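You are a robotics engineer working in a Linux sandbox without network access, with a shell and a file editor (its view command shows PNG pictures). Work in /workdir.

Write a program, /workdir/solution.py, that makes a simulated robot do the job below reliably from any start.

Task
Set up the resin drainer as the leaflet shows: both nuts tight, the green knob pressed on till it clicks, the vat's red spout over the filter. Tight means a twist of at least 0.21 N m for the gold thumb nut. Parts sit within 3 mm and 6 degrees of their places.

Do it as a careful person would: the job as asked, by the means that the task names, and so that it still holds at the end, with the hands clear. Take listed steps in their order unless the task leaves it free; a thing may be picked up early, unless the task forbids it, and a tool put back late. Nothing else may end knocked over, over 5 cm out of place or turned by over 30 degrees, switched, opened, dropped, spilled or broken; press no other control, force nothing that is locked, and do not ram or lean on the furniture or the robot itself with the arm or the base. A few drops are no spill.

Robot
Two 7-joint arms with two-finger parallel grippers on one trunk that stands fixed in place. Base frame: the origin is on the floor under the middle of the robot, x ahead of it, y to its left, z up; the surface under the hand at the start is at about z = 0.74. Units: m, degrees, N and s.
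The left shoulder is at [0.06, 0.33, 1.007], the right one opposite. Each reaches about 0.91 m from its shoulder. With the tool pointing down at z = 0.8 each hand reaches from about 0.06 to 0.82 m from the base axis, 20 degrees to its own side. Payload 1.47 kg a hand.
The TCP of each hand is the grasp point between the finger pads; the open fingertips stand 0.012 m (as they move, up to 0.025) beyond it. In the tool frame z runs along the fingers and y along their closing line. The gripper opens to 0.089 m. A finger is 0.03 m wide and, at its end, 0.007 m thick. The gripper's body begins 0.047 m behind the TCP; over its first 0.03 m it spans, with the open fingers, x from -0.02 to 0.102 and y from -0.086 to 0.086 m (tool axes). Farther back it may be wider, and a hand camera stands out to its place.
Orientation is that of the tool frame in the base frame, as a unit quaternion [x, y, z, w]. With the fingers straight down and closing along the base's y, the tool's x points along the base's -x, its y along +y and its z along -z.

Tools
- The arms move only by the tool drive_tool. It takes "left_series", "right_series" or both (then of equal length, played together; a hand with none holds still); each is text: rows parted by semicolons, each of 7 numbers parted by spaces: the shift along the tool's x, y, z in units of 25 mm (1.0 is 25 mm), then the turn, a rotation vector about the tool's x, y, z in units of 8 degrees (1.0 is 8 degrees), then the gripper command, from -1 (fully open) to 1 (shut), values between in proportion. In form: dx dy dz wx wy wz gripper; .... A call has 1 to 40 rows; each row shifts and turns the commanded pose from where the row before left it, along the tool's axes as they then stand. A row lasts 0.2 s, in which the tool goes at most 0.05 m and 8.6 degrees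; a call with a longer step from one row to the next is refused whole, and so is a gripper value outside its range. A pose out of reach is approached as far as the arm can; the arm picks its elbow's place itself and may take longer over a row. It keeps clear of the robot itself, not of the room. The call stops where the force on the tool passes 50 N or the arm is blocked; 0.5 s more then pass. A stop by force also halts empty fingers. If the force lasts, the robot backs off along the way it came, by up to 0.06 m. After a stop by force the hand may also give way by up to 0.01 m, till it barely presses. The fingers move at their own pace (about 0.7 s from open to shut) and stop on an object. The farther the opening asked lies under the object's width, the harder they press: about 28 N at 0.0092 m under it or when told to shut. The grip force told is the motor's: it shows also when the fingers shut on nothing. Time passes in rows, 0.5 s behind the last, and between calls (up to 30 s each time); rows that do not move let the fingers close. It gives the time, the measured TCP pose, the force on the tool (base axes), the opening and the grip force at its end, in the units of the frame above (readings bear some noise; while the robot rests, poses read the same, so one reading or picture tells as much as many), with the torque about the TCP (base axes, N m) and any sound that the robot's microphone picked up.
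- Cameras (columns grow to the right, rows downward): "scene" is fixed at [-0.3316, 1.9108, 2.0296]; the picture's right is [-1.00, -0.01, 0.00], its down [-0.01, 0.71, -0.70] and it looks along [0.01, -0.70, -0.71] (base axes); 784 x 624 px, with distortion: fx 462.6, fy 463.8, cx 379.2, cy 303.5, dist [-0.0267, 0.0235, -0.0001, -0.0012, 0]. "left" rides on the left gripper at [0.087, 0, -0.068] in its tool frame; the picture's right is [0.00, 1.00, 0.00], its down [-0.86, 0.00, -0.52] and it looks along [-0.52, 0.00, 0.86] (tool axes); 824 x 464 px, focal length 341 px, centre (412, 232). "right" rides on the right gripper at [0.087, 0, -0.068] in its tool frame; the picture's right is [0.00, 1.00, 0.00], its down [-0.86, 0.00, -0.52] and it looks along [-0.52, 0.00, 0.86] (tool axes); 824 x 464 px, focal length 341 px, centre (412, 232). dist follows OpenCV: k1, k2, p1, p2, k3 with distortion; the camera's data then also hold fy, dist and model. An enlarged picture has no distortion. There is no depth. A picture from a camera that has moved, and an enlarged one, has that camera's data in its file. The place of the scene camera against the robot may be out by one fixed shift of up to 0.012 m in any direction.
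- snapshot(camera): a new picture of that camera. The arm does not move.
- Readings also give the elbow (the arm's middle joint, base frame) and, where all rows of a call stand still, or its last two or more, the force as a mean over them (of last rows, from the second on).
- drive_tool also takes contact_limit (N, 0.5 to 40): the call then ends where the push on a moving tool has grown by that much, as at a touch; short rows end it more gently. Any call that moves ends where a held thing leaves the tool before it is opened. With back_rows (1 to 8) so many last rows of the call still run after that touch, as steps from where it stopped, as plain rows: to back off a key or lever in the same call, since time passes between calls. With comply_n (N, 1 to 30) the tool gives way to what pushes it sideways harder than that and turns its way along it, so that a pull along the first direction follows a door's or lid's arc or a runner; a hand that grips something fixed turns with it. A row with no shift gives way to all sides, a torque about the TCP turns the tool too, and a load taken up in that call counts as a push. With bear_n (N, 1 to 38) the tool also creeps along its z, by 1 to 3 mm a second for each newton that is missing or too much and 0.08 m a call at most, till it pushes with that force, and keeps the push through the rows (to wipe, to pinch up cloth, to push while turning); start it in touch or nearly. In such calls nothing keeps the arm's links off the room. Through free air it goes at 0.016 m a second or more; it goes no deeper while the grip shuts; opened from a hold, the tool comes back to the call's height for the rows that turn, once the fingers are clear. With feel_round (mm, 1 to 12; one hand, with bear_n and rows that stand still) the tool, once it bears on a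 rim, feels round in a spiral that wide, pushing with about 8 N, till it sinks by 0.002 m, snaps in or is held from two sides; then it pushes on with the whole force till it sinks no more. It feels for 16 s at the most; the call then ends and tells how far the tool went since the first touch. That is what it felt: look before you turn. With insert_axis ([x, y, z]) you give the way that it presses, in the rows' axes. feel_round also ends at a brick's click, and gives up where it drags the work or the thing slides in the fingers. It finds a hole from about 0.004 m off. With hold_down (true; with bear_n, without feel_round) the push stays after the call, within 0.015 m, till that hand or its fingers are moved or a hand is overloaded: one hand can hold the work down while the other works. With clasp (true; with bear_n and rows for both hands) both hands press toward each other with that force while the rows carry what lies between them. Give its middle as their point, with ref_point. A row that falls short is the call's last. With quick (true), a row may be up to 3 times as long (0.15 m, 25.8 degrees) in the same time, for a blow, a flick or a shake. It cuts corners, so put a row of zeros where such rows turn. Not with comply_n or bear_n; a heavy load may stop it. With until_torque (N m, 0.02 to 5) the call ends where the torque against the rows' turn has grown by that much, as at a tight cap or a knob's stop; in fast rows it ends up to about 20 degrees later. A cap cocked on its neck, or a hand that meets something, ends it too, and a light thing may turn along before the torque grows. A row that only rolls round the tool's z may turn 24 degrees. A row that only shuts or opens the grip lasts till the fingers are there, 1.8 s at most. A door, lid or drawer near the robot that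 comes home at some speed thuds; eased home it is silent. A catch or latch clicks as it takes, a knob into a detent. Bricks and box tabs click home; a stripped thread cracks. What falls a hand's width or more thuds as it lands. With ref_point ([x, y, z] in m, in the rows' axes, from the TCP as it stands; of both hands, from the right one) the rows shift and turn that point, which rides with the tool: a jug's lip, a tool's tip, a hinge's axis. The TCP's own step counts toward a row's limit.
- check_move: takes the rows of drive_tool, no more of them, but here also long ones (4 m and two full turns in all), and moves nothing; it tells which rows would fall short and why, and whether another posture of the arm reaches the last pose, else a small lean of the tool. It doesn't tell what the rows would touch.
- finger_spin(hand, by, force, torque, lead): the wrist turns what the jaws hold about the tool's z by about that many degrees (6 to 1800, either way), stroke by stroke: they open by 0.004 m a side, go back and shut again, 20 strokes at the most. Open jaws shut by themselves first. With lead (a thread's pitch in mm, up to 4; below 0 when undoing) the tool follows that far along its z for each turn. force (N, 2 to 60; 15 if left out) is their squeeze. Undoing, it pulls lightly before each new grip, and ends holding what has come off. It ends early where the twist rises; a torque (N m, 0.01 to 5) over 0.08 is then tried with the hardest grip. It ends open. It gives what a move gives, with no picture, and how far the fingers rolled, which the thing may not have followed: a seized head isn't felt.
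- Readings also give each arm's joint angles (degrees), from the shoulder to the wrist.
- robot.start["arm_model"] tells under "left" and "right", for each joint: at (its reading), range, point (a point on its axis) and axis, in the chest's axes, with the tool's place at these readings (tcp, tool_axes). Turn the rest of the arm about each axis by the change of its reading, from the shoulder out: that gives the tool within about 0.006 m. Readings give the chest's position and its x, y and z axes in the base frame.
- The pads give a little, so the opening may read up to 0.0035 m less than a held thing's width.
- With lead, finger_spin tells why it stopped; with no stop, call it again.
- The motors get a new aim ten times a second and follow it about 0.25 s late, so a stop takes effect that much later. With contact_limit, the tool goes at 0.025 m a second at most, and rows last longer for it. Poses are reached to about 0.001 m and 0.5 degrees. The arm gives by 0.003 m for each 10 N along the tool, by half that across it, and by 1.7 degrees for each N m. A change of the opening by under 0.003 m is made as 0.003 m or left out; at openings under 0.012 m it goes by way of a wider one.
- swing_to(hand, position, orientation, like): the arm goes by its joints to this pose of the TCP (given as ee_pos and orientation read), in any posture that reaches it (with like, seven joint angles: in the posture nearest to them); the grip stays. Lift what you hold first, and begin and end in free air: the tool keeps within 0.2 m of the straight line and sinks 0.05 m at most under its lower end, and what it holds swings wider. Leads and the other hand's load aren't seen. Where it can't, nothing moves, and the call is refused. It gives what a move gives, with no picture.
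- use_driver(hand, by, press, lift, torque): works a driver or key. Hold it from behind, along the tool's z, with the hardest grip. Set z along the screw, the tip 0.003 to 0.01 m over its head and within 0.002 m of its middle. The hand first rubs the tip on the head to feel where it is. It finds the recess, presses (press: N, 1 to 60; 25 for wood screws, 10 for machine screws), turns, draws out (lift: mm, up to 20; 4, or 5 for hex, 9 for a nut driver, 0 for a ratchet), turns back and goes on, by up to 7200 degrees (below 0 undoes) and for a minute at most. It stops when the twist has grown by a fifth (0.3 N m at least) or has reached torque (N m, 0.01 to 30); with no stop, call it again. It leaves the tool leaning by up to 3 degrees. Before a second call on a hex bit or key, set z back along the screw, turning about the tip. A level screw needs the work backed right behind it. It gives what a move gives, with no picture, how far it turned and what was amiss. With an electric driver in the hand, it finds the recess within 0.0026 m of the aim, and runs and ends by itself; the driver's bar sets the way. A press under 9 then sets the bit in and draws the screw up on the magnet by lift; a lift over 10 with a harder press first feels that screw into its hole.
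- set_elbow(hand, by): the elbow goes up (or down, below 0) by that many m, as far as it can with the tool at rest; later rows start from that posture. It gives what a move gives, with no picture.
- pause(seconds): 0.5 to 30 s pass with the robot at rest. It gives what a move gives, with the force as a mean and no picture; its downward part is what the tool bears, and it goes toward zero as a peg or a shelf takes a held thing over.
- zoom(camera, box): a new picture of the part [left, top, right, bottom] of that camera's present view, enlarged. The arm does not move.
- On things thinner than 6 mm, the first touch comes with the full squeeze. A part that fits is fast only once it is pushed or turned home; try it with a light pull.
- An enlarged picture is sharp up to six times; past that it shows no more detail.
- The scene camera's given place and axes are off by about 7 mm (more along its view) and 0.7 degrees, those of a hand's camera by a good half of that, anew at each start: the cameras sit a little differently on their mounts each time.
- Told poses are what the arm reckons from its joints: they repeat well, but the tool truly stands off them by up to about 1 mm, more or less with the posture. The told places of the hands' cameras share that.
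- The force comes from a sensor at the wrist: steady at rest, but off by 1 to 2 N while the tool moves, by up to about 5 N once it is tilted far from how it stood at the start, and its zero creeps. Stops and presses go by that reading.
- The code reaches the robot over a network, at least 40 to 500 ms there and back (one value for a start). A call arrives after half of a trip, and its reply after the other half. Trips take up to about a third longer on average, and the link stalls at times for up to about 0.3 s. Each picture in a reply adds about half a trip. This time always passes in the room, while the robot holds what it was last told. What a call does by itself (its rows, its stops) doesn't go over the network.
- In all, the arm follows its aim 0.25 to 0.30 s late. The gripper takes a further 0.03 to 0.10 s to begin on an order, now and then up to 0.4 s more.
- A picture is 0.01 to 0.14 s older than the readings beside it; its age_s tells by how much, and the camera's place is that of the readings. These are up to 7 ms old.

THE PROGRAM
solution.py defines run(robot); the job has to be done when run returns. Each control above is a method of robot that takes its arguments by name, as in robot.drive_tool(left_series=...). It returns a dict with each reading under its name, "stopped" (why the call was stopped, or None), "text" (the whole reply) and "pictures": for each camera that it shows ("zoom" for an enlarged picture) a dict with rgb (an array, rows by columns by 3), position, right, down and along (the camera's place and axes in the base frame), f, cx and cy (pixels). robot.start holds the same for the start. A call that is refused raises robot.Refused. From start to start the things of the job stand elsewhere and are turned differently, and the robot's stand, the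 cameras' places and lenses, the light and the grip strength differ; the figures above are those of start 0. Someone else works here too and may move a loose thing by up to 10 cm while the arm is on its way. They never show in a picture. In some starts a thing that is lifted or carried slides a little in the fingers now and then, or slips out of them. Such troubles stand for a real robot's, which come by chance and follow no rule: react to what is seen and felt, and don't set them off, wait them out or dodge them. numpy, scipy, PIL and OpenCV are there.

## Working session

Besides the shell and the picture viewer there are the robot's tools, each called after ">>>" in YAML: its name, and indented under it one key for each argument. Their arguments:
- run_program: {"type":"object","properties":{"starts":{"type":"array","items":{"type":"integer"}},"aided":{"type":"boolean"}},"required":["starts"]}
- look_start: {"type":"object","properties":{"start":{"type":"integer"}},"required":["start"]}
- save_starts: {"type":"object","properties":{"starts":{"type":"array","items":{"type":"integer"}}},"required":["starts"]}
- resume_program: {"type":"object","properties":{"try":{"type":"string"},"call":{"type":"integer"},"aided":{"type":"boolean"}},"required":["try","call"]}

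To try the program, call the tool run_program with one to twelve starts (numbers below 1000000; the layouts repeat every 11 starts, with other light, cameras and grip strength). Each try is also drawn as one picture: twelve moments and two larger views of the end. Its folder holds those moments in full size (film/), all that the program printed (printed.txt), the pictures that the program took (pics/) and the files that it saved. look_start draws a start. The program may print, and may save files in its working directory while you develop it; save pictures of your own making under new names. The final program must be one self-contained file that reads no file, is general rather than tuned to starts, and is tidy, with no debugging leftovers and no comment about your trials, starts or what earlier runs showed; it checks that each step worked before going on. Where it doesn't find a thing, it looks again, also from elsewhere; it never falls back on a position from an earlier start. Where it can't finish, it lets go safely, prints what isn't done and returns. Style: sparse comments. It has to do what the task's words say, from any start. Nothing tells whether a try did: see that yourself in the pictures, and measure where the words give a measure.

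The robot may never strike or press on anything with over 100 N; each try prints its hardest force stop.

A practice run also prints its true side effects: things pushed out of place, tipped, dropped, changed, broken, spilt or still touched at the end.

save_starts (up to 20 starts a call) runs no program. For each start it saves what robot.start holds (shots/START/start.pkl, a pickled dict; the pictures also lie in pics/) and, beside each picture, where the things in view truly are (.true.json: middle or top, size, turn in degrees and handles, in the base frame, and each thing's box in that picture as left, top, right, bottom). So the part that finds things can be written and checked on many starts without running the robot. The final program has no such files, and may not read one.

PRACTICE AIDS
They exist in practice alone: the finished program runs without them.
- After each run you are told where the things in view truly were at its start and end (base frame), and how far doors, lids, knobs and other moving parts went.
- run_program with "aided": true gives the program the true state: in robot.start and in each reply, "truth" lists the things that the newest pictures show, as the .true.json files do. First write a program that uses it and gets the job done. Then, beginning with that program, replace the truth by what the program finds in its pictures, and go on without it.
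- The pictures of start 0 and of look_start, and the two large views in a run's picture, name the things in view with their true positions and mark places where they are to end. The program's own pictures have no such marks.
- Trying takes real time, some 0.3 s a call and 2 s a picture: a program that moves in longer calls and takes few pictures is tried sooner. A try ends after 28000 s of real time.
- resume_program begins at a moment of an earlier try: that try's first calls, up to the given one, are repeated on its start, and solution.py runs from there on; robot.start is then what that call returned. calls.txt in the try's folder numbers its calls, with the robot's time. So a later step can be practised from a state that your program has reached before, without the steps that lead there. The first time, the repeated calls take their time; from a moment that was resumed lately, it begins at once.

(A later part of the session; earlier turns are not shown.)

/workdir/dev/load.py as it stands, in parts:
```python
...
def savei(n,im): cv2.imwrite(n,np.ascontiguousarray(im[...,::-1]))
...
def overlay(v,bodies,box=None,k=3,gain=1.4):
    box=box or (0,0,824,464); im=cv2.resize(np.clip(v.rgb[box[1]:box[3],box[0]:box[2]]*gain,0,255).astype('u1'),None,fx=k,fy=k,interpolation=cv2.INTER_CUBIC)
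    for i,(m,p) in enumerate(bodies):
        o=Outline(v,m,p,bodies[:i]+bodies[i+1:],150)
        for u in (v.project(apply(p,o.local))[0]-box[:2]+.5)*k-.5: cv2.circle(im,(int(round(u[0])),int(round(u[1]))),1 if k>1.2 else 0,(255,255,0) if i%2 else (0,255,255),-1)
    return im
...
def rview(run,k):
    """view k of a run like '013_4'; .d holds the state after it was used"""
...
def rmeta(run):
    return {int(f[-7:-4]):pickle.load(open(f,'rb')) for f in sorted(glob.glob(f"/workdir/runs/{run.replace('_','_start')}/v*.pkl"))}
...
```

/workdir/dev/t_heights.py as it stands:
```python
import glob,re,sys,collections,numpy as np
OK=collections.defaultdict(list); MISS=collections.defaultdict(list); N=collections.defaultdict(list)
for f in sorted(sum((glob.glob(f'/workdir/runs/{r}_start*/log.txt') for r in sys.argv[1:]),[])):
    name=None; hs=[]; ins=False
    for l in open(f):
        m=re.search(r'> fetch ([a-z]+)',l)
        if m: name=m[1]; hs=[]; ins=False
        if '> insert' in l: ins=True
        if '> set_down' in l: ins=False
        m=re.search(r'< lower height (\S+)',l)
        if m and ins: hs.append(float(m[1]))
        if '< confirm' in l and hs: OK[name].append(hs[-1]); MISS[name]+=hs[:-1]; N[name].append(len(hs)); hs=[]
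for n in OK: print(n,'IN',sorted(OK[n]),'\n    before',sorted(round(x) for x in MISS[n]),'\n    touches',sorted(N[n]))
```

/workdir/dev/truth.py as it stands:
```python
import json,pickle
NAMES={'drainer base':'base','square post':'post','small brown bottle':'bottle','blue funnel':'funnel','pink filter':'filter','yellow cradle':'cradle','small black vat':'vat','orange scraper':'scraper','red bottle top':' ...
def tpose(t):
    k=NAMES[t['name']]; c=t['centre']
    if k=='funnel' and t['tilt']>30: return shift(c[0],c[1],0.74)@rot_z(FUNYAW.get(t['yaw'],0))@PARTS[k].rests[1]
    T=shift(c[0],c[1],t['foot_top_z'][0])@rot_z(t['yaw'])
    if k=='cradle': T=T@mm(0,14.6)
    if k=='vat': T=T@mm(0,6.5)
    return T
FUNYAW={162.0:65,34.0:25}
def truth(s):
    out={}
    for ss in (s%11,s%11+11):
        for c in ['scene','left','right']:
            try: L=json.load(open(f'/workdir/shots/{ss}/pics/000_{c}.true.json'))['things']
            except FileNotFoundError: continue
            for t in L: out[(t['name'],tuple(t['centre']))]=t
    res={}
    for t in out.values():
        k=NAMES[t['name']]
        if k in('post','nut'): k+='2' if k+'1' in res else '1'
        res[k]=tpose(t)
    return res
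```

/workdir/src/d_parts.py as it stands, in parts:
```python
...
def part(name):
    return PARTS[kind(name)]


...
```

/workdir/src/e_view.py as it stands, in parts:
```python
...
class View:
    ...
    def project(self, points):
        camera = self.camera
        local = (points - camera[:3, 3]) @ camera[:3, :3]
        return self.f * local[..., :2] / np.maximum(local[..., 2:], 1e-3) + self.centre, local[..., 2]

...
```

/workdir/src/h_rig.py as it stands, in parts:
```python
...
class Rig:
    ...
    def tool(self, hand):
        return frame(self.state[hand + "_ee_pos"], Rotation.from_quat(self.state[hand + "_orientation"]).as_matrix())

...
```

>>> run_program:
  starts: [48,49,50,51,52,53,54,55,56,57,58]
  aided: true

```text
start 48: the program ran to its end; ended at 1017 s after 540 calls; force stops 0; side effects: none; picture: runs/029_start48/film.png
truly, at the start (base frame, m): drainer base middle [0.55, 0.09, 0.761], turned -14.0 degrees; square post middle [0.673, 0.455, 0.837], turned -90.0 degrees; square post middle [0.673, 0.39, 0.837], turned -90.0 degrees; small brown bottle middle [0.916, 0.247, 0.79], turned 89.0 degrees; blue funnel middle [0.836, 0.396, 0.767], turned 145.0 degrees; pink filter middle [0.476, 0.292, 0.759], turned -96.0 degrees; yellow cradle middle [0.43, -0.165, 0.769], turned 71.0 degrees; small black vat middle [0.698, -0.252, 0.754], turned -13.0 degrees; orange scraper middle [0.598, 0.268, 0.808], turned -90.0 degrees; red bottle top middle [0.752, 0.488, 0.749], turned 110.0 degrees; wooden spindle middle [0.67, -0.064, 0.812], turned -127.0 degrees; short paper roll middle [0.487, 0.486, 0.795], turned 174.0 degrees; gold thumb nut middle [0.747, -0.44, 0.747], turned 163.0 degrees; gold thumb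 nut middle [0.681, -0.428, 0.747], turned -151.0 degrees; green knob middle [0.808, 0.24, 0.749], turned 12.0 degrees
truly, at the end (base frame, m): drainer base middle [0.55, 0.09, 0.761], turned -14.0 degrees; square post middle [0.649, 0.106, 0.846], turned -104.0 degrees; square post middle [0.471, 0.151, 0.846], turned -106.0 degrees; small brown bottle middle [0.54, 0.051, 0.804], turned 1.0 degrees; blue funnel middle [0.541, 0.051, 0.863], turned 163.0 degrees; pink filter middle [0.541, 0.051, 0.883], turned -95.0 degrees; yellow cradle middle [0.557, 0.115, 0.945], turned -14.0 degrees; small black vat middle [0.558, 0.121, 0.965], turned -14.0 degrees; orange scraper middle [0.426, 0.08, 0.816], turned 167.0 degrees; red bottle top middle [0.473, 0.052, 0.763], turned 96.0 degrees; short paper roll middle [0.637, 0.027, 0.825], turned 85.0 degrees; gold thumb nut middle [0.648, 0.106, 0.931], turned 173.0 degrees; gold thumb nut middle [0.471, 0.151, 0.931], turned -70.0 degrees; green knob middle [0.638, 0.027, 0.896], turned -32.0 degrees
226 the funnel has slipped out of the fingers; trying again
1017 The drainer is set up.

start 49: the program ran to its end; ended at 1088 s after 670 calls; force stops 0; side effects: none; picture: runs/029_start49/film.png
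truly, at the start (base frame, m): drainer base middle [0.653, 0.051, 0.761], turned -90.0 degrees; square post middle [0.684, 0.45, 0.837], turned -92.0 degrees; square post middle [0.682, 0.385, 0.837], turned -92.0 degrees; small brown bottle middle [0.492, 0.075, 0.79], turned -82.0 degrees; blue funnel middle [0.811, 0.188, 0.767], turned -51.0 degrees; pink filter middle [0.426, 0.189, 0.759], turned 1.0 degrees; yellow cradle middle [0.43, -0.144, 0.769], turned 177.0 degrees; small black vat middle [0.74, -0.199, 0.754], turned 0.0 degrees; orange scraper middle [0.602, 0.265, 0.808], turned -92.0 degrees; red bottle top middle [0.929, 0.384, 0.749], turned 24.0 degrees; wooden spindle middle [0.474, 0.378, 0.812], turned 60.0 degrees; short paper roll middle [0.616, 0.553, 0.795], turned 132.0 degrees; gold thumb nut middle [0.679, -0.374, 0.747], turned 7.0 degrees; gold thumb nut middle [0.632, -0.142, 0.747], turned 45.0 degrees; green knob middle [0.785, 0.331, 0.749], turned -14.0 degrees
truly, at the end (base frame, m): drainer base middle [0.653, 0.051, 0.761], turned -90.0 degrees; square post middle [0.693, 0.143, 0.846], turned -92.0 degrees; square post middle [0.693, -0.04, 0.846], turned -91.0 degrees; small brown bottle middle [0.614, 0.051, 0.804], turned -97.0 degrees; blue funnel middle [0.613, 0.05, 0.863], turned -66.0 degrees; pink filter middle [0.613, 0.05, 0.883], turned -59.0 degrees; yellow cradle middle [0.678, 0.051, 0.945], turned -89.0 degrees; small black vat middle [0.684, 0.052, 0.966], turned -89.0 degrees; orange scraper middle [0.613, 0.171, 0.816], turned -90.0 degrees; red bottle top middle [0.597, 0.117, 0.763], turned 99.0 degrees; wooden spindle middle [0.613, -0.049, 0.825], turned -19.0 degrees; short paper roll middle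 [0.615, -0.049, 0.825], turned 41.0 degrees; gold thumb nut middle [0.693, -0.04, 0.932], turned 57.0 degrees; gold thumb nut middle [0.692, 0.142, 0.932], turned 7.0 degrees; green knob middle [0.613, -0.049, 0.896], turned -45.0 degrees
246 the roll is not where it was; trying again
521 there is no free route for the left arm; trying again
1088 The drainer is set up.

start 50: the program ran to its end; ended at 1127 s after 715 calls; force stops 0; side effects: none; picture: runs/029_start50/film.png
truly, at the start (base frame, m): drainer base middle [0.671, 0.059, 0.761], turned -94.0 degrees; square post middle [0.673, 0.455, 0.837], turned -90.0 degrees; square post middle [0.673, 0.39, 0.837], turned -90.0 degrees; small brown bottle middle [0.913, 0.184, 0.79], turned -34.0 degrees; blue funnel middle [0.739, 0.495, 0.767], turned 87.0 degrees; pink filter middle [0.412, 0.246, 0.759], turned -161.0 degrees; yellow cradle middle [0.481, -0.26, 0.769], turned -118.0 degrees; small black vat middle [0.671, -0.199, 0.754], turned 1.0 degrees; orange scraper middle [0.598, 0.268, 0.808], turned -90.0 degrees; red bottle top middle [0.596, 0.579, 0.749], turned -169.0 degrees; wooden spindle middle [0.484, 0.424, 0.812], turned 38.0 degrees; short paper roll middle [0.897, 0.376, 0.795], turned -68.0 degrees; gold thumb nut middle [0.658, -0.456, 0.747], turned 143.0 degrees; gold thumb nut middle [0.751, -0.182, 0.747], turned -175.0 degrees; green knob middle [0.491, 0.187, 0.749], turned -15.0 degrees
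truly, at the end (base frame, m): drainer base middle [0.671, 0.059, 0.761], turned -94.0 degrees; square post middle [0.705, -0.036, 0.846], turned 174.0 degrees; square post middle [0.717, 0.148, 0.846], turned -96.0 degrees; small brown bottle middle [0.632, 0.062, 0.804], turned -53.0 degrees; blue funnel middle [0.631, 0.062, 0.863], turned 23.0 degrees; pink filter middle [0.631, 0.061, 0.883], turned 135.0 degrees; yellow cradle middle [0.697, 0.057, 0.945], turned -94.0 degrees; small black vat middle [0.703, 0.056, 0.966], turned -93.0 degrees; orange scraper middle [0.639, 0.182, 0.816], turned -94.0 degrees; red bottle top middle [0.62, 0.128, 0.763], turned 171.0 degrees; wooden spindle middle [0.625, -0.038, 0.825], turned 32.0 degrees; short paper roll middle [0.624, -0.039, 0.825], turned -71.0 degrees; gold thumb nut middle [0.717, 0.148, 0.931], turned -136.0 degrees; gold thumb nut middle [0.705, -0.037, 0.932], turned -173.0 degrees; green knob middle [0.625, -0.038, 0.896], turned -63.0 degrees
55 the cap is not where it was; trying again
1127 The drainer is set up.

start 51: the program ran to its end; ended at 843 s after 516 calls; force stops 0; side effects: none; picture: runs/029_start51/film.png
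truly, at the start (base frame, m): drainer base middle [0.566, -0.056, 0.761], turned -28.0 degrees; square post middle [0.561, 0.359, 0.837], turned -88.0 degrees; square post middle [0.564, 0.294, 0.837], turned -88.0 degrees; small brown bottle middle [0.843, 0.414, 0.79], turned 58.0 degrees; blue funnel middle [0.39, 0.286, 0.759], turned 34.0 degrees; pink filter middle [0.676, 0.449, 0.759], turned -72.0 degrees; yellow cradle middle [0.426, -0.337, 0.769], turned -158.0 degrees; small black vat middle [0.7, -0.292, 0.754], turned -12.0 degrees; orange scraper middle [0.494, 0.168, 0.808], turned -88.0 degrees; red bottle top middle [0.682, 0.368, 0.749], turned -71.0 degrees; wooden spindle middle [0.927, 0.329, 0.812], turned 158.0 degrees; short paper roll middle [0.734, 0.18, 0.795], turned 133.0 degrees; gold thumb nut middle [0.597, -0.549, 0.747], turned 103.0 degrees; gold thumb nut middle [0.676, -0.471, 0.747], turned -102.0 degrees; green knob middle [0.813, -0.024, 0.749], turned 116.0 degrees; wooden parts block middle [0.52, 0.267, 0.757], turned -88.0 degrees
truly, at the end (base frame, m): drainer base middle [0.566, -0.056, 0.761], turned -28.0 degrees; square post middle [0.504, 0.023, 0.846], turned -120.0 degrees; square post middle [0.666, -0.064, 0.846], turned -31.0 degrees; small brown bottle middle [0.546, -0.091, 0.804], turned 30.0 degrees; blue funnel middle [0.546, -0.091, 0.863], turned -117.0 degrees; pink filter middle [0.547, -0.091, 0.883], turned -116.0 degrees; yellow cradle middle [0.579, -0.034, 0.945], turned -28.0 degrees; small black vat middle [0.581, -0.028, 0.965], turned -28.0 degrees; orange scraper middle [0.444, -0.035, 0.816], turned -28.0 degrees; red bottle top middle [0.482, -0.074, 0.763], turned -113.0 degrees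; wooden spindle middle [0.635, -0.138, 0.825], turned 114.0 degrees; short paper roll middle [0.635, -0.138, 0.825], turned 91.0 degrees; gold thumb nut middle [0.665, -0.065, 0.931], turned 171.0 degrees; gold thumb nut middle [0.504, 0.023, 0.931], turned -67.0 degrees; green knob middle [0.635, -0.138, 0.896], turned 88.0 degrees
843 The drainer is set up.

start 52: the program ran to its end; ended at 1033 s after 554 calls; force stops 0; side effects: none; picture: runs/029_start52/film.png
truly, at the start (base frame, m): drainer base middle [0.518, -0.156, 0.761], turned -175.0 degrees; square post middle [0.701, 0.208, 0.837], turned -97.0 degrees; square post middle [0.694, 0.143, 0.837], turned -97.0 degrees; small brown bottle middle [0.49, 0.197, 0.79], turned -87.0 degrees; blue funnel middle [0.507, 0.107, 0.767], turned 168.0 degrees; pink filter middle [0.649, 0.392, 0.759], turned -12.0 degrees; yellow cradle middle [0.526, -0.465, 0.769], turned -104.0 degrees; small black vat middle [0.71, -0.376, 0.754], turned -4.0 degrees; orange scraper middle [0.605, 0.03, 0.808], turned -97.0 degrees; red bottle top middle [0.918, 0.275, 0.749], turned -114.0 degrees; wooden spindle middle [0.809, 0.028, 0.812], turned 58.0 degrees; short paper roll middle [0.9, 0.094, 0.795], turned -128.0 degrees; gold thumb nut middle [0.667, -0.493, 0.747], turned -150.0 degrees; green knob middle [0.735, -0.137, 0.749], turned -5.0 degrees
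truly, at the end (base frame, m): drainer base middle [0.518, -0.156, 0.761], turned -175.0 degrees; square post middle [0.43, -0.205, 0.845], turned -177.0 degrees; square post middle [0.613, -0.188, 0.845], turned -177.0 degrees; small brown bottle middle [0.515, -0.116, 0.804], turned -97.0 degrees; blue funnel middle [0.516, -0.116, 0.863], turned 165.0 degrees; pink filter middle [0.517, -0.116, 0.883], turned -47.0 degrees; yellow cradle middle [0.52, -0.183, 0.945], turned -175.0 degrees; small black vat middle [0.521, -0.189, 0.966], turned -175.0 degrees; orange scraper middle [0.632, -0.106, 0.816], turned -175.0 degrees; red bottle top middle [0.579, -0.095, 0.763], turned -141.0 degrees; short paper roll middle [0.416, -0.125, 0.825], turned 176.0 degrees; gold thumb nut middle [0.431, -0.205, 0.931], turned -124.0 degrees; green knob middle [0.415, -0.125, 0.896], turned 30.0 degrees
208 the funnel is not where it was; trying again
1033 The drainer is set up.

start 53: the program ran to its end; ended at 1386 s after 844 calls; force stops 0; side effects: none; picture: runs/029_start53/film.png
truly, at the start (base frame, m): drainer base middle [0.467, -0.081, 0.761], turned -15.0 degrees; square post middle [0.69, 0.281, 0.837], turned -81.0 degrees; square post middle [0.699, 0.217, 0.837], turned -81.0 degrees; small brown bottle middle [0.693, -0.062, 0.79], turned -166.0 degrees; blue funnel middle [0.728, 0.358, 0.767], turned -107.0 degrees; pink filter middle [0.478, 0.262, 0.759], turned -49.0 degrees; yellow cradle middle [0.427, -0.365, 0.769], turned -148.0 degrees; small black vat middle [0.702, -0.391, 0.754], turned -14.0 degrees; orange scraper middle [0.644, 0.084, 0.808], turned -81.0 degrees; red bottle top middle [0.495, 0.132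, 0.749], turned 94.0 degrees; wooden spindle middle [0.769, -0.007, 0.812], turned -22.0 degrees; short paper roll middle [0.831, 0.334, 0.795], turned -174.0 degrees; gold thumb nut middle [0.651, -0.245, 0.747], turned -28.0 degrees; gold thumb nut middle [0.589, -0.616, 0.747], turned 64.0 degrees; green knob middle [0.818, 0.101, 0.749], turned 89.0 degrees
truly, at the end (base frame, m): drainer base middle [0.467, -0.081, 0.761], turned -15.0 degrees; square post middle [0.389, -0.018, 0.845], turned -107.0 degrees; square post middle [0.566, -0.066, 0.846], turned -107.0 degrees; small brown bottle middle [0.457, -0.119, 0.804], turned 162.0 degrees; blue funnel middle [0.458, -0.119, 0.863], turned 178.0 degrees; pink filter middle [0.457, -0.119, 0.883], turned -109.0 degrees; yellow cradle middle [0.475, -0.056, 0.945], turned -15.0 degrees; small black vat middle [0.476, -0.05, 0.966], turned -15.0 degrees; orange scraper middle [0.342, -0.088, 0.816], turned 165.0 degrees; red bottle top middle [0.39, -0.118, 0.763], turned 79.0 degrees; short paper roll middle [0.554, -0.146, 0.825], turned 138.0 degrees; gold thumb nut middle [0.39, -0.018, 0.931], turned -37.0 degrees; gold thumb nut middle [0.566, -0.066, 0.931], turned 121.0 degrees; green knob middle [0.554, -0.146, 0.896], turned -14.0 degrees
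507 the knob does not go into its place; trying again
609 the spindle is nowhere to be seen; trying again
689 the spindle is nowhere to be seen; trying again
767 the spindle is nowhere to be seen; trying again
1386 The drainer is set up.

start 54: the program ran to its end; ended at 924 s after 619 calls; force stops 0; side effects: none; picture: runs/029_start54/film.png
truly, at the start (base frame, m): drainer base middle [0.598, -0.002, 0.761], turned -10.0 degrees; square post middle [0.692, 0.454, 0.837], turned -92.0 degrees; square post middle [0.689, 0.389, 0.837], turned -92.0 degrees; small brown bottle middle [0.712, 0.176, 0.79], turned -48.0 degrees; blue funnel middle [0.503, 0.448, 0.767], turned -122.0 degrees; pink filter middle [0.539, 0.178, 0.759], turned -163.0 degrees; yellow cradle middle [0.458, -0.187, 0.769], turned 0.0 degrees; small black vat middle [0.684, -0.22, 0.754], turned 179.0 degrees; orange scraper middle [0.609, 0.269, 0.808], turned -92.0 degrees; red bottle top middle [0.909, 0.315, 0.749], turned -44.0 degrees; wooden spindle middle [0.842, 0.106, 0.812], turned 85.0 degrees; short paper roll middle [0.849, 0.528, 0.795], turned -51.0 degrees; gold thumb nut middle [0.517, -0.343, 0.747], turned 6.0 degrees; gold thumb nut middle [0.594, -0.33, 0.747], turned -178.0 degrees; green knob middle [0.764, 0.301, 0.749], turned 169.0 degrees
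truly, at the end (base frame, m): drainer base middle [0.598, -0.002, 0.761], turned -10.0 degrees; square post middle [0.696, 0.021, 0.846], turned -102.0 degrees; square post middle [0.515, 0.054, 0.846], turned -102.0 degrees; small brown bottle middle [0.591, -0.042, 0.804], turned -89.0 degrees; blue funnel middle [0.591, -0.041, 0.863], turned 153.0 degrees; pink filter middle [0.591, -0.041, 0.883], turned -173.0 degrees; yellow cradle middle [0.602, 0.024, 0.945], turned -10.0 degrees; small black vat middle [0.604, 0.03, 0.965], turned -10.0 degrees; orange scraper middle [0.476, -0.02, 0.816], turned 170.0 degrees; red bottle top middle [0.524, -0.045, 0.763], turned -85.0 degrees; wooden spindle middle [0.69, -0.059, 0.825], turned 60.0 degrees; short paper roll middle [0.691, -0.058, 0.825], turned -74.0 degrees; gold thumb nut middle [0.696, 0.021, 0.931], turned 86.0 degrees; gold thumb nut middle [0.514, 0.053, 0.931], turned -144.0 degrees; green knob middle [0.69, -0.059, 0.896], turned 128.0 degrees
390 the cradle is not where it was; trying again
924 The drainer is set up.

start 55: the program ran to its end; ended at 861 s after 541 calls; force stops 0; side effects: none; picture: runs/029_start55/film.png
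truly, at the start (base frame, m): drainer base middle [0.581, -0.031, 0.761], turned -170.0 degrees; square post middle [0.686, 0.344, 0.837], turned -85.0 degrees; square post middle [0.692, 0.279, 0.837], turned -85.0 degrees; small brown bottle middle [0.667, 0.438, 0.79], turned 94.0 degrees; blue funnel middle [0.833, 0.351, 0.767], turned -92.0 degrees; pink filter middle [0.45, 0.399, 0.759], turned -104.0 degrees; yellow cradle middle [0.48, -0.299, 0.769], turned 39.0 degrees; small black vat middle [0.694, -0.259, 0.754], turned 3.0 degrees; orange scraper middle [0.628, 0.15, 0.808], turned -85.0 degrees; red bottle top middle [0.914, 0.29, 0.749], turned 10.0 degrees; wooden spindle middle [0.493, 0.109, 0.812], turned 172.0 degrees; short paper roll middle [0.468, 0.274, 0.795], turned -84.0 degrees; gold thumb nut middle [0.704, -0.437, 0.747], turned 164.0 degrees; gold thumb nut middle [0.614, -0.451, 0.747], turned -177.0 degrees; green knob middle [0.803, -0.052, 0.749], turned 52.0 degrees
truly, at the end (base frame, m): drainer base middle [0.581, -0.031, 0.761], turned -170.0 degrees; square post middle [0.498, -0.087, 0.845], turned -172.0 degrees; square post middle [0.679, -0.054, 0.845], turned -171.0 degrees; small brown bottle middle [0.574, 0.008, 0.804], turned 29.0 degrees; blue funnel middle [0.575, 0.008, 0.863], turned 159.0 degrees; pink filter middle [0.575, 0.008, 0.883], turned -169.0 degrees; yellow cradle middle [0.587, -0.056, 0.945], turned -169.0 degrees; small black vat middle [0.588, -0.062, 0.966], turned -169.0 degrees; orange scraper middle [0.692, 0.029, 0.816], turned -170.0 degrees; red bottle top middle [0.636, 0.036, 0.763], turned 35.0 degrees; wooden spindle middle [0.476, -0.01, 0.825], turned 151.0 degrees; short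 paper roll middle [0.476, -0.01, 0.825], turned -136.0 degrees; gold thumb nut middle [0.679, -0.054, 0.931], turned -174.0 degrees; gold thumb nut middle [0.498, -0.087, 0.931], turned -156.0 degrees; green knob middle [0.476, -0.01, 0.896], turned 77.0 degrees
861 The drainer is set up.

start 56: the program ran to its end; ended at 1337 s after 846 calls; force stops 0; side effects: none; picture: runs/029_start56/film.png
truly, at the start (base frame, m): drainer base middle [0.654, -0.112, 0.761], turned -89.0 degrees; square post middle [0.599, 0.32, 0.837], turned -77.0 degrees; square post middle [0.614, 0.256, 0.837], turned -77.0 degrees; small brown bottle middle [0.743, 0.164, 0.79], turned -116.0 degrees; blue funnel middle [0.598, 0.402, 0.759], turned 162.0 degrees; pink filter middle [0.909, 0.3, 0.759], turned 156.0 degrees; yellow cradle middle [0.529, -0.397, 0.769], turned -64.0 degrees; small black vat middle [0.895, -0.112, 0.754], turned -74.0 degrees; orange scraper middle [0.568, 0.12, 0.808], turned -77.0 degrees; red bottle top middle [0.629, 0.443, 0.749], turned 176.0 degrees; wooden spindle middle [0.798, 0.29, 0.812], turned 175.0 degrees; short paper roll middle [0.469, 0.011, 0.795], turned 30.0 degrees; gold thumb nut middle [0.668, -0.625, 0.747], turned -87.0 degrees; gold thumb nut middle [0.699, -0.414, 0.747], turned -169.0 degrees; green knob middle [0.811, 0.026, 0.749], turned -7.0 degrees
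truly, at the end (base frame, m): drainer base middle [0.654, -0.112, 0.761], turned -89.0 degrees; square post middle [0.697, -0.203, 0.845], turned 179.0 degrees; square post middle [0.692, -0.019, 0.845], turned -91.0 degrees; small brown bottle middle [0.615, -0.113, 0.804], turned -160.0 degrees; blue funnel middle [0.616, -0.113, 0.863], turned -118.0 degrees; pink filter middle [0.616, -0.114, 0.883], turned 111.0 degrees; yellow cradle middle [0.681, -0.112, 0.945], turned -89.0 degrees; small black vat middle [0.687, -0.112, 0.966], turned -88.0 degrees; orange scraper middle [0.612, 0.008, 0.816], turned -89.0 degrees; red bottle top middle [0.598, -0.047, 0.763], turned 117.0 degrees; wooden spindle middle [0.617, -0.212, 0.825], turned 116.0 degrees; short paper roll middle [0.617, -0.212, 0.825], turned 16.0 degrees; gold thumb nut middle [0.697, -0.203, 0.931], turned -22.0 degrees; gold thumb nut middle [0.692, -0.019, 0.931], turned -73.0 degrees; green knob middle [0.617, -0.212, 0.896], turned -36.0 degrees
422 the funnel does not go into its place; trying again
1337 The drainer is set up.

start 57: the program ran to its end; ended at 989 s after 596 calls; force stops 0; side effects: none; picture: runs/029_start57/film.png
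truly, at the start (base frame, m): drainer base middle [0.55, -0.006, 0.761], turned 175.0 degrees; square post middle [0.673, 0.405, 0.837], turned -90.0 degrees; square post middle [0.673, 0.34, 0.837], turned -90.0 degrees; small brown bottle middle [0.657, 0.493, 0.79], turned -93.0 degrees; blue funnel middle [0.514, 0.443, 0.767], turned 150.0 degrees; pink filter middle [0.384, 0.211, 0.759], turned -179.0 degrees; yellow cradle middle [0.497, -0.355, 0.769], turned -88.0 degrees; small black vat middle [0.664, -0.206, 0.754], turned -72.0 degrees; orange scraper middle [0.598, 0.217, 0.808], turned -90.0 degrees; red bottle top middle [0.794, 0.324, 0.749], turned 118.0 degrees; wooden spindle middle [0.496, 0.122, 0.812], turned 71.0 degrees; short paper roll middle [0.873, 0.048, 0.795], turned 110.0 degrees; gold thumb nut middle [0.598, -0.357, 0.747], turned -23.0 degrees; gold thumb nut middle [0.63, -0.419, 0.747], turned -173.0 degrees; green knob middle [0.888, 0.423, 0.749], turned -111.0 degrees; wooden parts block middle [0.628, 0.315, 0.757], turned -90.0 degrees
truly, at the end (base frame, m): drainer base middle [0.55, -0.006, 0.761], turned 175.0 degrees; square post middle [0.454, -0.038, 0.845], turned -97.0 degrees; square post middle [0.637, -0.054, 0.845], turned 173.0 degrees; small brown bottle middle [0.554, 0.033, 0.804], turned -128.0 degrees; blue funnel middle [0.555, 0.033, 0.863], turned 100.0 degrees; pink filter middle [0.555, 0.033, 0.883], turned -169.0 degrees; yellow cradle middle [0.547, -0.032, 0.945], turned 175.0 degrees; small black vat middle [0.547, -0.038, 0.965], turned 175.0 degrees; orange scraper middle [0.669, 0.022, 0.816], turned 175.0 degrees; red bottle top middle [0.621, 0.043, 0.763], turned 114.0 degrees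; wooden spindle middle [0.454, 0.043, 0.825], turned 50.0 degrees; short paper roll middle [0.453, 0.044, 0.825], turned 167.0 degrees; gold thumb nut middle [0.454, -0.038, 0.931], turned 13.0 degrees; gold thumb nut middle [0.637, -0.054, 0.931], turned -123.0 degrees; green knob middle [0.454, 0.043, 0.896], turned -72.0 degrees
988 The drainer is set up.

start 58: the program ran to its end; ended at 994 s after 546 calls; force stops 0; side effects: none; picture: runs/029_start58/film.png
truly, at the start (base frame, m): drainer base middle [0.469, -0.026, 0.761], turned 13.0 degrees; square post middle [0.675, 0.328, 0.837], turned -90.0 degrees; square post middle [0.675, 0.263, 0.837], turned -90.0 degrees; small brown bottle middle [0.88, 0.417, 0.79], turned 143.0 degrees; blue funnel middle [0.857, 0.214, 0.767], turned 21.0 degrees; pink filter middle [0.484, 0.177, 0.759], turned -99.0 degrees; yellow cradle middle [0.605, -0.307, 0.769], turned 68.0 degrees; small black vat middle [0.763, -0.01, 0.754], turned -108.0 degrees; orange scraper middle [0.6, 0.141, 0.808], turned -90.0 degrees; red bottle top middle [0.524, 0.427, 0.749], turned -32.0 degrees; wooden spindle middle [0.461, 0.318, 0.812], turned -172.0 degrees; short paper roll middle [0.758, 0.262, 0.795], turned 10.0 degrees; gold thumb nut middle [0.704, -0.509, 0.747], turned -103.0 degrees; green knob middle [0.747, 0.115, 0.749], turned -13.0 degrees
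truly, at the end (base frame, m): drainer base middle [0.469, -0.026, 0.761], turned 13.0 degrees; square post middle [0.371, -0.007, 0.845], turned -169.0 degrees; square post middle [0.549, 0.033, 0.846], turned -79.0 degrees; small brown bottle middle [0.478, -0.065, 0.804], turned 52.0 degrees; blue funnel middle [0.478, -0.065, 0.863], turned -42.0 degrees; pink filter middle [0.479, -0.065, 0.883], turned -102.0 degrees; yellow cradle middle [0.463, 0.0, 0.945], turned 13.0 degrees; small black vat middle [0.462, 0.006, 0.966], turned 13.0 degrees; orange scraper middle [0.363, -0.091, 0.816], turned -167.0 degrees; short paper roll middle [0.575, -0.043, 0.825], turned 10.0 degrees; gold thumb nut middle [0.371, -0.007, 0.931], turned -36.0 degrees; gold thumb nut middle [0.549, 0.033, 0.931], turned 114.0 degrees; green knob middle [0.575, -0.043, 0.896], turned -31.0 degrees
66 there is no free route for the right arm
993 The drainer is set up.
```

```bash
cd /workdir; python3 dev/t_heights.py 029 2>&1 | tail -15; python3 dev/lg.py 029_53 400 520 | cut -c1-190 | head -120
```

```text
knob IN [-0.2, 0.7, 0.9, 1.0, 1.0, 1.2, 1.4, 1.5, 1.8, 1.8, 2.8] 
    before [3, 3, 3, 3, 3, 3, 3, 3, 3, 4, 4, 4, 4, 4, 4, 4, 4, 4, 4, 4, 4, 4, 4, 4, 4, 4, 4, 4, 5, 9] 
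    touches [1, 1, 1, 1, 1, 1, 1, 1, 1, 2, 30]
post IN [-0.4, -0.4, -0.3, -0.3, -0.3, -0.2, -0.2, -0.2, -0.2, 0.0, 0.0, 0.1, 0.1, 0.1, 0.1, 0.2, 0.3, 0.4, 0.4, 0.5, 0.6, 0.7] 
    before [21, 21, 21, 22, 22, 22, 22, 22, 22, 22, 22, 22, 22, 22, 22] 
    touches [1, 1, 1, 1, 1, 1, 1, 1, 1, 1, 1, 1, 1, 1, 1, 1, 1, 1, 1, 3, 7, 8]
cradle IN [-1.4, -1.4, -0.8, -0.4, -0.2, 0.2, 0.2, 0.4, 0.6, 1.6, 2.4] 
    before [5] 
    touches [1, 1, 1, 1, 1, 1, 1, 1, 1, 1, 2]
nut IN [-4.5, -1.8, -1.6, -1.3, -1.3, -1.2, -1.1, -1.1, -1.1, -1.1, -1.0, -1.0, -0.6, -0.6, -0.4, -0.3, -0.2, -0.1, 0.2, 0.3, 0.3, 1.3] 
    before [4] 
    touches [1, 1, 1, 1, 1, 1, 1, 1, 1, 1, 1, 1, 1, 1, 1, 1, 1, 1, 1, 1, 1, 2]
vat IN [-1.0, -0.6, -0.5, -0.5, -0.4, -0.2, -0.0, 0.2, 0.3, 0.3, 0.7] 
    before [] 
    touches [1, 1, 1, 1, 1, 1, 1, 1, 1, 1, 1]
 401.8 < lower height 7.0 off [-0.6 -0.4]
 407.3 refit v92 spindle None [] 211 tint 0.00 0.00 0 d[0. 0. 0.] 0.0deg T[-1.2 -1. -0.5] tilt 0.2/0
 413.2 < lower height 7.3 off [ 0.6 -0.6]
 417.3 < lower height 7.2 off [-0.1 -1. ]
 420.2 < lower height 7.3 off [ 0.6 -0.1]
 424.4 < lower height 7.0 off [ 0.1 -1. ]
 428.3 < lower height 6.7 off [-0.5 -0.3]
 431.1 < lower height 6.6 off [-0.3 -0.1]
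 435.4 < lower height 6.8 off [-0.3 -0.7]
 442.4 refit v96 spindle None [] 198 tint 0.00 0.00 0 d[0. 0. 0.] 0.0deg T[-1.5 -1. -0.5] tilt 0.2/0
 446.6 < lower height 15.7 off [-0.4 0.3]
 451.4 < lower height 6.8 off [-0.2 -0.6]
 454.2 < lower height 6.5 off [-0.1 -0.2]
 456.3 < lower height 6.7 off [ 0.8 -0.1]
 460.1 < lower height 6.7 off [-0.2 -0.3]
 463.3 < lower height 6.7 off [-0.2 -0.2]
 467.5 < lower height 6.7 off [ 0.2 -0.2]
 470.7 < lower height 6.9 off [-0.3 -1.1]
 476.2 refit v100 spindle None [] 198 tint 0.00 0.00 0 d[0. 0. 0.] 0.0deg T[-0.2 0.2 -0.5] tilt 0.2/0
 482.1 < lower height 6.8 off [ 0.2 -0.4]
 486.2 < lower height 7.1 off [ 0.4 -0.4]
 489.4 < lower height 7.4 off [ 0.1 -0.2]
 493.3 < lower height 7.1 off [ 0.9 -0.4]
 497.3 < lower height 6.9 off [ 1. -0.8]
 500.2 < lower height 7.1 off [0.3 0.1]
 504.3 < lower height 7.0 off [ 0.7 -0.6]
 506.7 PRINT the knob does not go into its place; trying again
 514.0 held v102 knob [23 64] SLID d[-5.7 0.1 3.3] 0.7deg T[-0.7 -0.5 -0.1] tilt 0.7/2
 518.4 < lower height -4.1 off [-0.4 -0.3]
```

```bash
cd /workdir && python3 dev/lg.py 029_53 290 402 -a | cut -c1-200 | grep -v "lower height" | head -70; echo; python3 dev/lg.py 029_53 506 860 | cut -c1-190 | grep -v refit | head -50
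```

```text
 290.3 #192 swing l p [ 459.3 -114.2 1021.3] F [0.3 -0.1 0.3] w 58.1 0.1 [46 24 3 76 -1 79 -85]
 293.4 #193 swing l p [780. 110.5 831. ] F [0.3 -0.2 0.2] w 58.1 0.0 [29 49 -15 82 21 22 -11]
 293.4 refit v74 knob True [0.68] 158 tint 1.00 0.00 36 d[1. 0.3 0. ] 0.0deg T[-0.8 0. 0.3]
 293.4 refit v74 block True [1.0] 146 tint 1.00 0.00 4 d[1. 0.3 0. ] 0.1deg T[-0.4 -0. 0. ] yaw -0.6
 296.3 #195 drive l 9 {6} p [801.2 104.9 796.2] F [0.2 -0.2 0.3] w 58.1 0.1 q
 296.3 refit v75 knob True [0.89] 195 tint 0.98 0.02 43 d[-0.2 0.1 0. ] 0.0deg T[-0.9 0.1 0.3]
 298.8 #197 drive l 6 {6} p [813.4 101.8 770.6] F [0.6 -0.3 0.3] w 57.6 0.1 q
 298.8 refit v76 knob True [0.57] 209 tint 0.78 0.08 46 d[ 0.2 -0.1 0. ] 0.0deg T[-0.8 0. 0.3]
 300.5 #199 drive l 1 p [813.4 102. 770.7] F [0.4 0.0 0.7] w 41.3 28.0 q
 302.6 #200 drive l 7 p [813.7 101.9 821.1] F [0.4 0.1 -0.1] w 41.3 28.2 q
 302.6 held v77 knob [30 30] d[-0.2 0.2 -0.1] 0.3deg T[-0.7 -0.3 -0.3] tilt 0.2/0
 302.6 > insert ==
 305.0 #202 swing l p [ 575.9 -125.5 1004.9] F [0.2 -0.4 0.3] w 41.3 27.7 [42 22 0 94 2 34 -3]
 306.0 #203 swing l p [ 550.4 -143. 968.2] F [-0.1 -0.2 -0.5] w 41.3 28.4 [43 22 1 100 1 28 -2]
 306.0 held v78 knob [4 10] d[0.4 0.2 0.4] 0.0deg T[-0.8 -0.4 -0.3] tilt 0.1/0
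 306.0 refit v78 base True [0.77] 196 tint 0.87 0.02 15 d[-1.1 -0.3 -0. ] 0.1deg T[-1.5 0.8 -0.2] yaw -0.5
 309.2 #206 drive l 7 {4} p [ 548.6 -142.5 934.4] F [0.5 -0.1 -0.1] w 41.3 28.2 q
 309.2 held v80 knob [-6 31] SLID d[ 4.5 0.2 -3.3] 5.0deg T[ 0.8 -2.7 5.1] tilt 4.9/0
 309.2 refit v80 spindle None [] 209 tint 0.00 0.00 0 d[0. 0. 0.] 0.0deg T[-1.6 0.4 -0.5] tilt 0.2/0
 311.5 #209 drive l 2 {6} p [ 546.2 -139.2 934.5] F [0.5 -0.3 0.0] w 41.3 28.2 q
 313.8 #210 drive l 11 {4} p [ 546.4 -139.6 925.9] F [0.5 -0.1 0.3] w 41.5 28.4 STOP8 
 314.9 #211 drive l 2 {6} p [ 546.5 -140.8 928.7] F [0.5 -0.3 -0.1] w 41.5 27.9 q
 317.3 #212 drive l 8 {4} p [ 547.5 -140.3 918.8] F [0.5 -0.2 2.8] w 41.5 27.9 q
 318.8 #213 drive l 16 {4} p [ 547.9 -140.2 918.9] F [0.3 -0.6 2.3] w 41.5 27.8 STOP4 
 320.1 #214 drive l 2 {6} p [ 545.8 -138.7 919. ] F [0.6 -0.5 -0.1] w 41.5 27.9 q
 321.4 #215 drive l 3 {4} p [ 546.4 -140.1 918.8] F [0.4 -0.3 2.7] w 41.5 28.3 q
 322.9 #216 drive l 16 {4} p [ 547.5 -140.8 918.8] F [0.7 -0.1 2.4] w 41.5 28.2 STOP4 
 324.0 #217 drive l 2 {6} p [ 545.5 -138.9 919.3] F [0.7 -0.5 -0.3] w 41.5 28.1 q
 325.4 #218 drive l 3 {4} p [ 545.6 -139.7 918.8] F [0.4 -0.3 2.7] w 41.5 28.0 q
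 326.9 #219 drive l 16 {4} p [ 546.5 -140. 918.9] F [0.7 -0.4 1.6] w 41.5 27.9 STOP4 
 328.1 #220 drive l 2 {6} p [ 545.4 -138.9 919.1] F [0.5 -0.6 -0.3] w 41.5 28.0 q
 329.4 #221 drive l 3 {4} p [ 546.8 -139.2 918.6] F [0.6 -0.5 2.9] w 41.5 27.5 q
 330.9 #222 drive l 16 {4} p [ 547.1 -138.7 918.7] F [0.2 -0.4 2.6] w 41.5 28.3 STOP4 
 332.2 #223 drive l 2 {6} p [ 545.5 -139. 919.5] F [0.4 -0.7 0.5] w 41.5 28.6 q
 333.6 #224 drive l 3 {4} p [ 545.6 -139.2 918.8] F [0.1 0.0 3.4] w 41.5 28.1 q
 335.1 #225 drive l 16 {4} p [ 545.6 -140.1 918.6] F [0.5 -0.8 3.0] w 41.5 27.5 STOP4 
 336.3 #226 drive l 2 {6} p [ 546.1 -137.5 919.9] F [0.9 -0.1 -0.2] w 41.5 27.8 q
 337.6 #227 drive l 3 {4} p [ 545.8 -139.7 918.4] F [0.5 -0.2 3.5] w 41.5 28.0 q
 339.1 #228 drive l 16 {4} p [ 546.1 -139.6 918.5] F [0.5 -0.4 2.3] w 41.5 27.9 STOP4 
 341.4 #229 drive l 8 p [ 545.6 -140. 961.5] F [0.3 -0.5 -0.2] w 41.5 27.8 q
 341.4 held v82 knob [35 35] d[0.5 0.3 0.1] 1.8deg T[ 0.8 -2.6 6. ] tilt 1.9/5
 341.4 refit v82 base True [0.75] 170 tint 0.99 0.00 8 d[ 1.1 -0.4 0. ] 0.0deg T[-0.4 0.4 -0.2] yaw -0.5
 344.6 #232 drive l 7 {4} p [ 547.2 -139.2 928.1] F [0.7 -0.4 -0.1] w 41.5 27.9 q
 344.6 held v84 knob [26 0] d[-0.7 0. 0.3] 2.0deg T[ 0.4 -1.9 4.2] tilt 1.7/7
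 344.6 refit v84 spindle None [] 201 tint 0.00 0.00 0 d[0. 0. 0.] 0.0deg T[ 0.5 -1. -0.5] tilt 0.2/1
 346.7 #235 drive l 2 {6} p [ 547.3 -139.7 928.5] F [0.6 -0.5 -0.6] w 41.5 28.1 q
 348.9 #236 drive l 7 {4} p [ 548.5 -140.8 918.7] F [0.6 -0.5 0.3] w 41.5 27.2 q
 350.2 #237 drive l 16 {4} p [ 548.6 -141.2 918.7] F [0.2 -0.3 0.8] w 41.5 27.9 STOP3 
 351.3 #238 drive l 2 {6} p [ 547.9 -138.6 920.8] F [0.5 -0.4 -0.5] w 41.5 28.0 q
 353.1 #239 drive l 4 {4} p [ 548.5 -139.6 919. ] F [0.4 -0.6 0.8] w 41.5 28.5 STOP4 
 354.5 #240 drive l 2 {6} p [ 548.3 -137.2 920.2] F [0.3 -0.3 -0.3] w 41.5 27.7 q
 355.9 #241 drive l 3 {4} p [ 548.3 -139.3 918.5] F [0.1 -0.8 3.2] w 41.5 27.9 q
 357.2 #242 drive l 16 {4} p [ 548.3 -139. 918.6] F [0.4 -0.8 2.2] w 41.5 28.0 STOP3 
 358.4 #243 drive l 2 {6} p [ 549.1 -139.4 919. ] F [0.5 -0.7 -0.3] w 41.5 27.7 q
 360.3 #244 drive l 3 {4} p [ 549. -140.6 918.7] F [0.3 -0.5 0.0] w 41.5 27.5 STOP3 
 361.4 #245 drive l 2 {6} p [ 548.7 -137.3 920.6] F [0.6 -1.0 -0.1] w 41.5 28.3 q
 363.2 #246 drive l 4 {4} p [ 548. -138.4 918.7] F [0.4 -0.8 0.7] w 41.5 27.4 STOP4 
 364.4 #247 drive l 2 {6} p [ 549.7 -137.9 920.8] F [0.5 -0.7 -0.3] w 41.5 28.3 q
 366.2 #248 drive l 4 {4} p [ 549.3 -139.3 919. ] F [0.3 -0.8 0.8] w 41.5 27.7 STOP4 
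 367.3 #249 drive l 2 {6} p [ 547.7 -140.7 921. ] F [0.6 -0.5 -0.2] w 41.5 28.0 q
 369.1 #250 drive l 4 {4} p [ 546.5 -141.3 918.7] F [0.7 -0.3 0.6] w 41.5 27.6 STOP4 
 371.5 #251 drive l 8 p [ 546.5 -141.1 962.3] F [0.5 -0.6 -0.4] w 41.5 27.7 q
 371.5 held v86 knob [38 27] d[ 0.9 -0.1 -0.5] 1.7deg T[ 0.8 -2.8 5.1] tilt 1.7/5
 371.5 refit v86 base True [0.76] 174 tint 0.99 0.00 8 d[ 0.2 0.1 -0. ] 0.0deg T[-0.2 0.5 -0.2] yaw -0.5
 374.6 #254 drive l 7 {4} p [ 547.1 -138.8 928.4] F [0.7 -0.5 -0.2] w 41.5 28.3 q
 374.6 held v88 knob [33 3] d[-0.7 -0.2 0.4] 0.8deg T[ 0.6 -1.3 3.6] tilt 0.4/6
 374.6 refit v88 spindle None [] 208 tint 0.00 0.00 0 d[0. 0. 0.] 0.0deg T[-1.3 -0.9 -0.5] tilt 0.2/0
 376.8 #257 drive l 2 {6} p [ 547.6 -139.9 929.1] F [0.6 -0.7 -0.2] w 41.5 27.7 q
 379.1 #258 drive l 8 {4} p [ 548.1 -140.1 918.9] F [0.4 -0.6 2.9] w 41.5 27.9 q
 380.6 #259 drive l 16 {4} p [ 548.2 -140.1 918.9] F [0.4 -0.2 2.6] w 41.5 28.1 STOP4 

 506.7 PRINT the knob does not go into its place; trying again
 514.0 held v102 knob [23 64] SLID d[-5.7 0.1 3.3] 0.7deg T[-0.7 -0.5 -0.1] tilt 0.7/2
 518.4 < lower height -4.1 off [-0.4 -0.3]
 521.6 > search ==== spindle
 541.6 < find spindle 0.49 [ 0.55 -0.15 0.83] on base [0.49 0.23 0.52 0.5] T[-0.5 -0.1 -0.4] tilt 0.3/0 [3s]
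 556.0 < find spindle 0.00 [3s]
 592.7 < find spindle 0.65 [0.78 0.54 0.81] on None [0.49 0.65 0.5 0.49] T[225.8 683.5 -14.5] [8s]
 608.8 < find spindle 0.00 [2s]
 608.8 PRINT the spindle is nowhere to be seen; trying again
 608.8 > search ==== spindle
 622.1 < find spindle 0.59 [ 0.55 -0.15 0.83] on base [0.59 0.21 0.6 0.59] T[-2.4 -0.6 0.7] tilt 0.8/0 [3s]
 635.0 < find spindle 0.00 [3s]
 666.4 < find spindle 0.50 [ 0.55 -0.15 0.83] on base [0.5 0.45 0.51 0.49] T[-0.4 -0.7 0.2] tilt 0.6/0 [10s]
 689.2 < find spindle 0.00 [3s]
 689.2 PRINT the spindle is nowhere to be seen; trying again
 689.2 > search ==== spindle
 700.6 < find spindle 0.61 [ 0.56 -0.14 0.83] on None ASKEW [0.57 0.28 0.7 0.69] T[4.4 5.5 1.1] tilt 5.8/0 [3s]
 710.0 < find spindle 0.00 [3s]
 745.3 < find spindle 0.53 [ 0.55 -0.14 0.83] on base [0.53 0.38 0.54 0.52] T[-0.3 1.2 1.1] tilt 0.3/0 [9s]
 766.7 < find spindle 0.00 [3s]
 766.7 PRINT the spindle is nowhere to be seen; trying again
 766.7 > search ==== spindle
 778.7 < find spindle 0.60 [ 0.55 -0.14 0.83] on base [0.6 0.3 0.62 0.61] T[0.4 1.9 1.1] tilt 0.9/0 [3s]
 788.7 < find spindle 0.68 [ 0.55 -0.14 0.83] on base [0.68 0.32 0.74 0.73] T[-0.7 1. 1.2] tilt 0.1/0 [3s]
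 788.7 > search ==== roll
 801.2 < find roll 1.16 [ 0.55 -0.14 0.83] on spindle [1.16 0.18 1.16 1.16] T[-0.9 0.7 1.1] tilt 0.1/0
 810.7 < find roll 1.15 [ 0.55 -0.14 0.82] on spindle [1.15 0.36 1.15 1.15] T[-1.2 0.3 -0. ] tilt 0.1/0
 810.7 > search ==== knob
 826.6 < find knob 0.99 [0.43 0.16 0.75] on None ASKEW [0 0.98 0.77 1.11 1.07] T[-1.5 0.6 4.2] tilt 2.0/0
 838.2 < find knob 0.96 [0.43 0.16 0.75] on None [0 0.96 0.58 0.98 0.96] T[-1.3 -0.1 0.3] [3s]
 838.2 > fetch knob r g0(0) 0.6+0.9=1.4 to [ 0.55 -0.15]
 854.0 < find knob 0.00
```

```bash
cd /workdir && grep -c "base is not where" runs/02[4-9]*/log.txt | grep -v ":0"; ls runs/029_start53/v0{77,78,79,80,81,82}*; cat > /tmp/v.py <<'EOF'
exec(open('/workdir/dev/load.py').read())
run='029_53'; M=rmeta(run); ims=[]
for k in (77,78,80):
    v=rview(run,k); d=M[k]; p=v.tool@M[77]['held'][1]
    uv=v.project(p[:3,3])[0].astype(int); box=(uv[0]-100,uv[1]-80,uv[0]+100,uv[1]+60)
    ims.append(np.hstack([overlay(v,[],box,3,1.0),overlay(v,[(part('knob').mesh,p),(part('knob').mesh,v.tool@d['held'][1])][:1+(k==80)],box,3,1.0)]))
savei('/tmp/m.png',np.vstack(ims))
EOF
python3 /tmp/v.py
```

```text
runs/029_start53/v077.pkl
runs/029_start53/v077_knob.jpg
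runs/029_start53/v078.pkl
runs/029_start53/v078_knob.jpg
runs/029_start53/v079.pkl
runs/029_start53/v079_knob_z.jpg
runs/029_start53/v080.pkl
runs/029_start53/v080_knob.jpg
runs/029_start53/v081.pkl
runs/029_start53/v081_knob_z.jpg
runs/029_start53/v082.pkl
runs/029_start53/v082_knob.jpg
```

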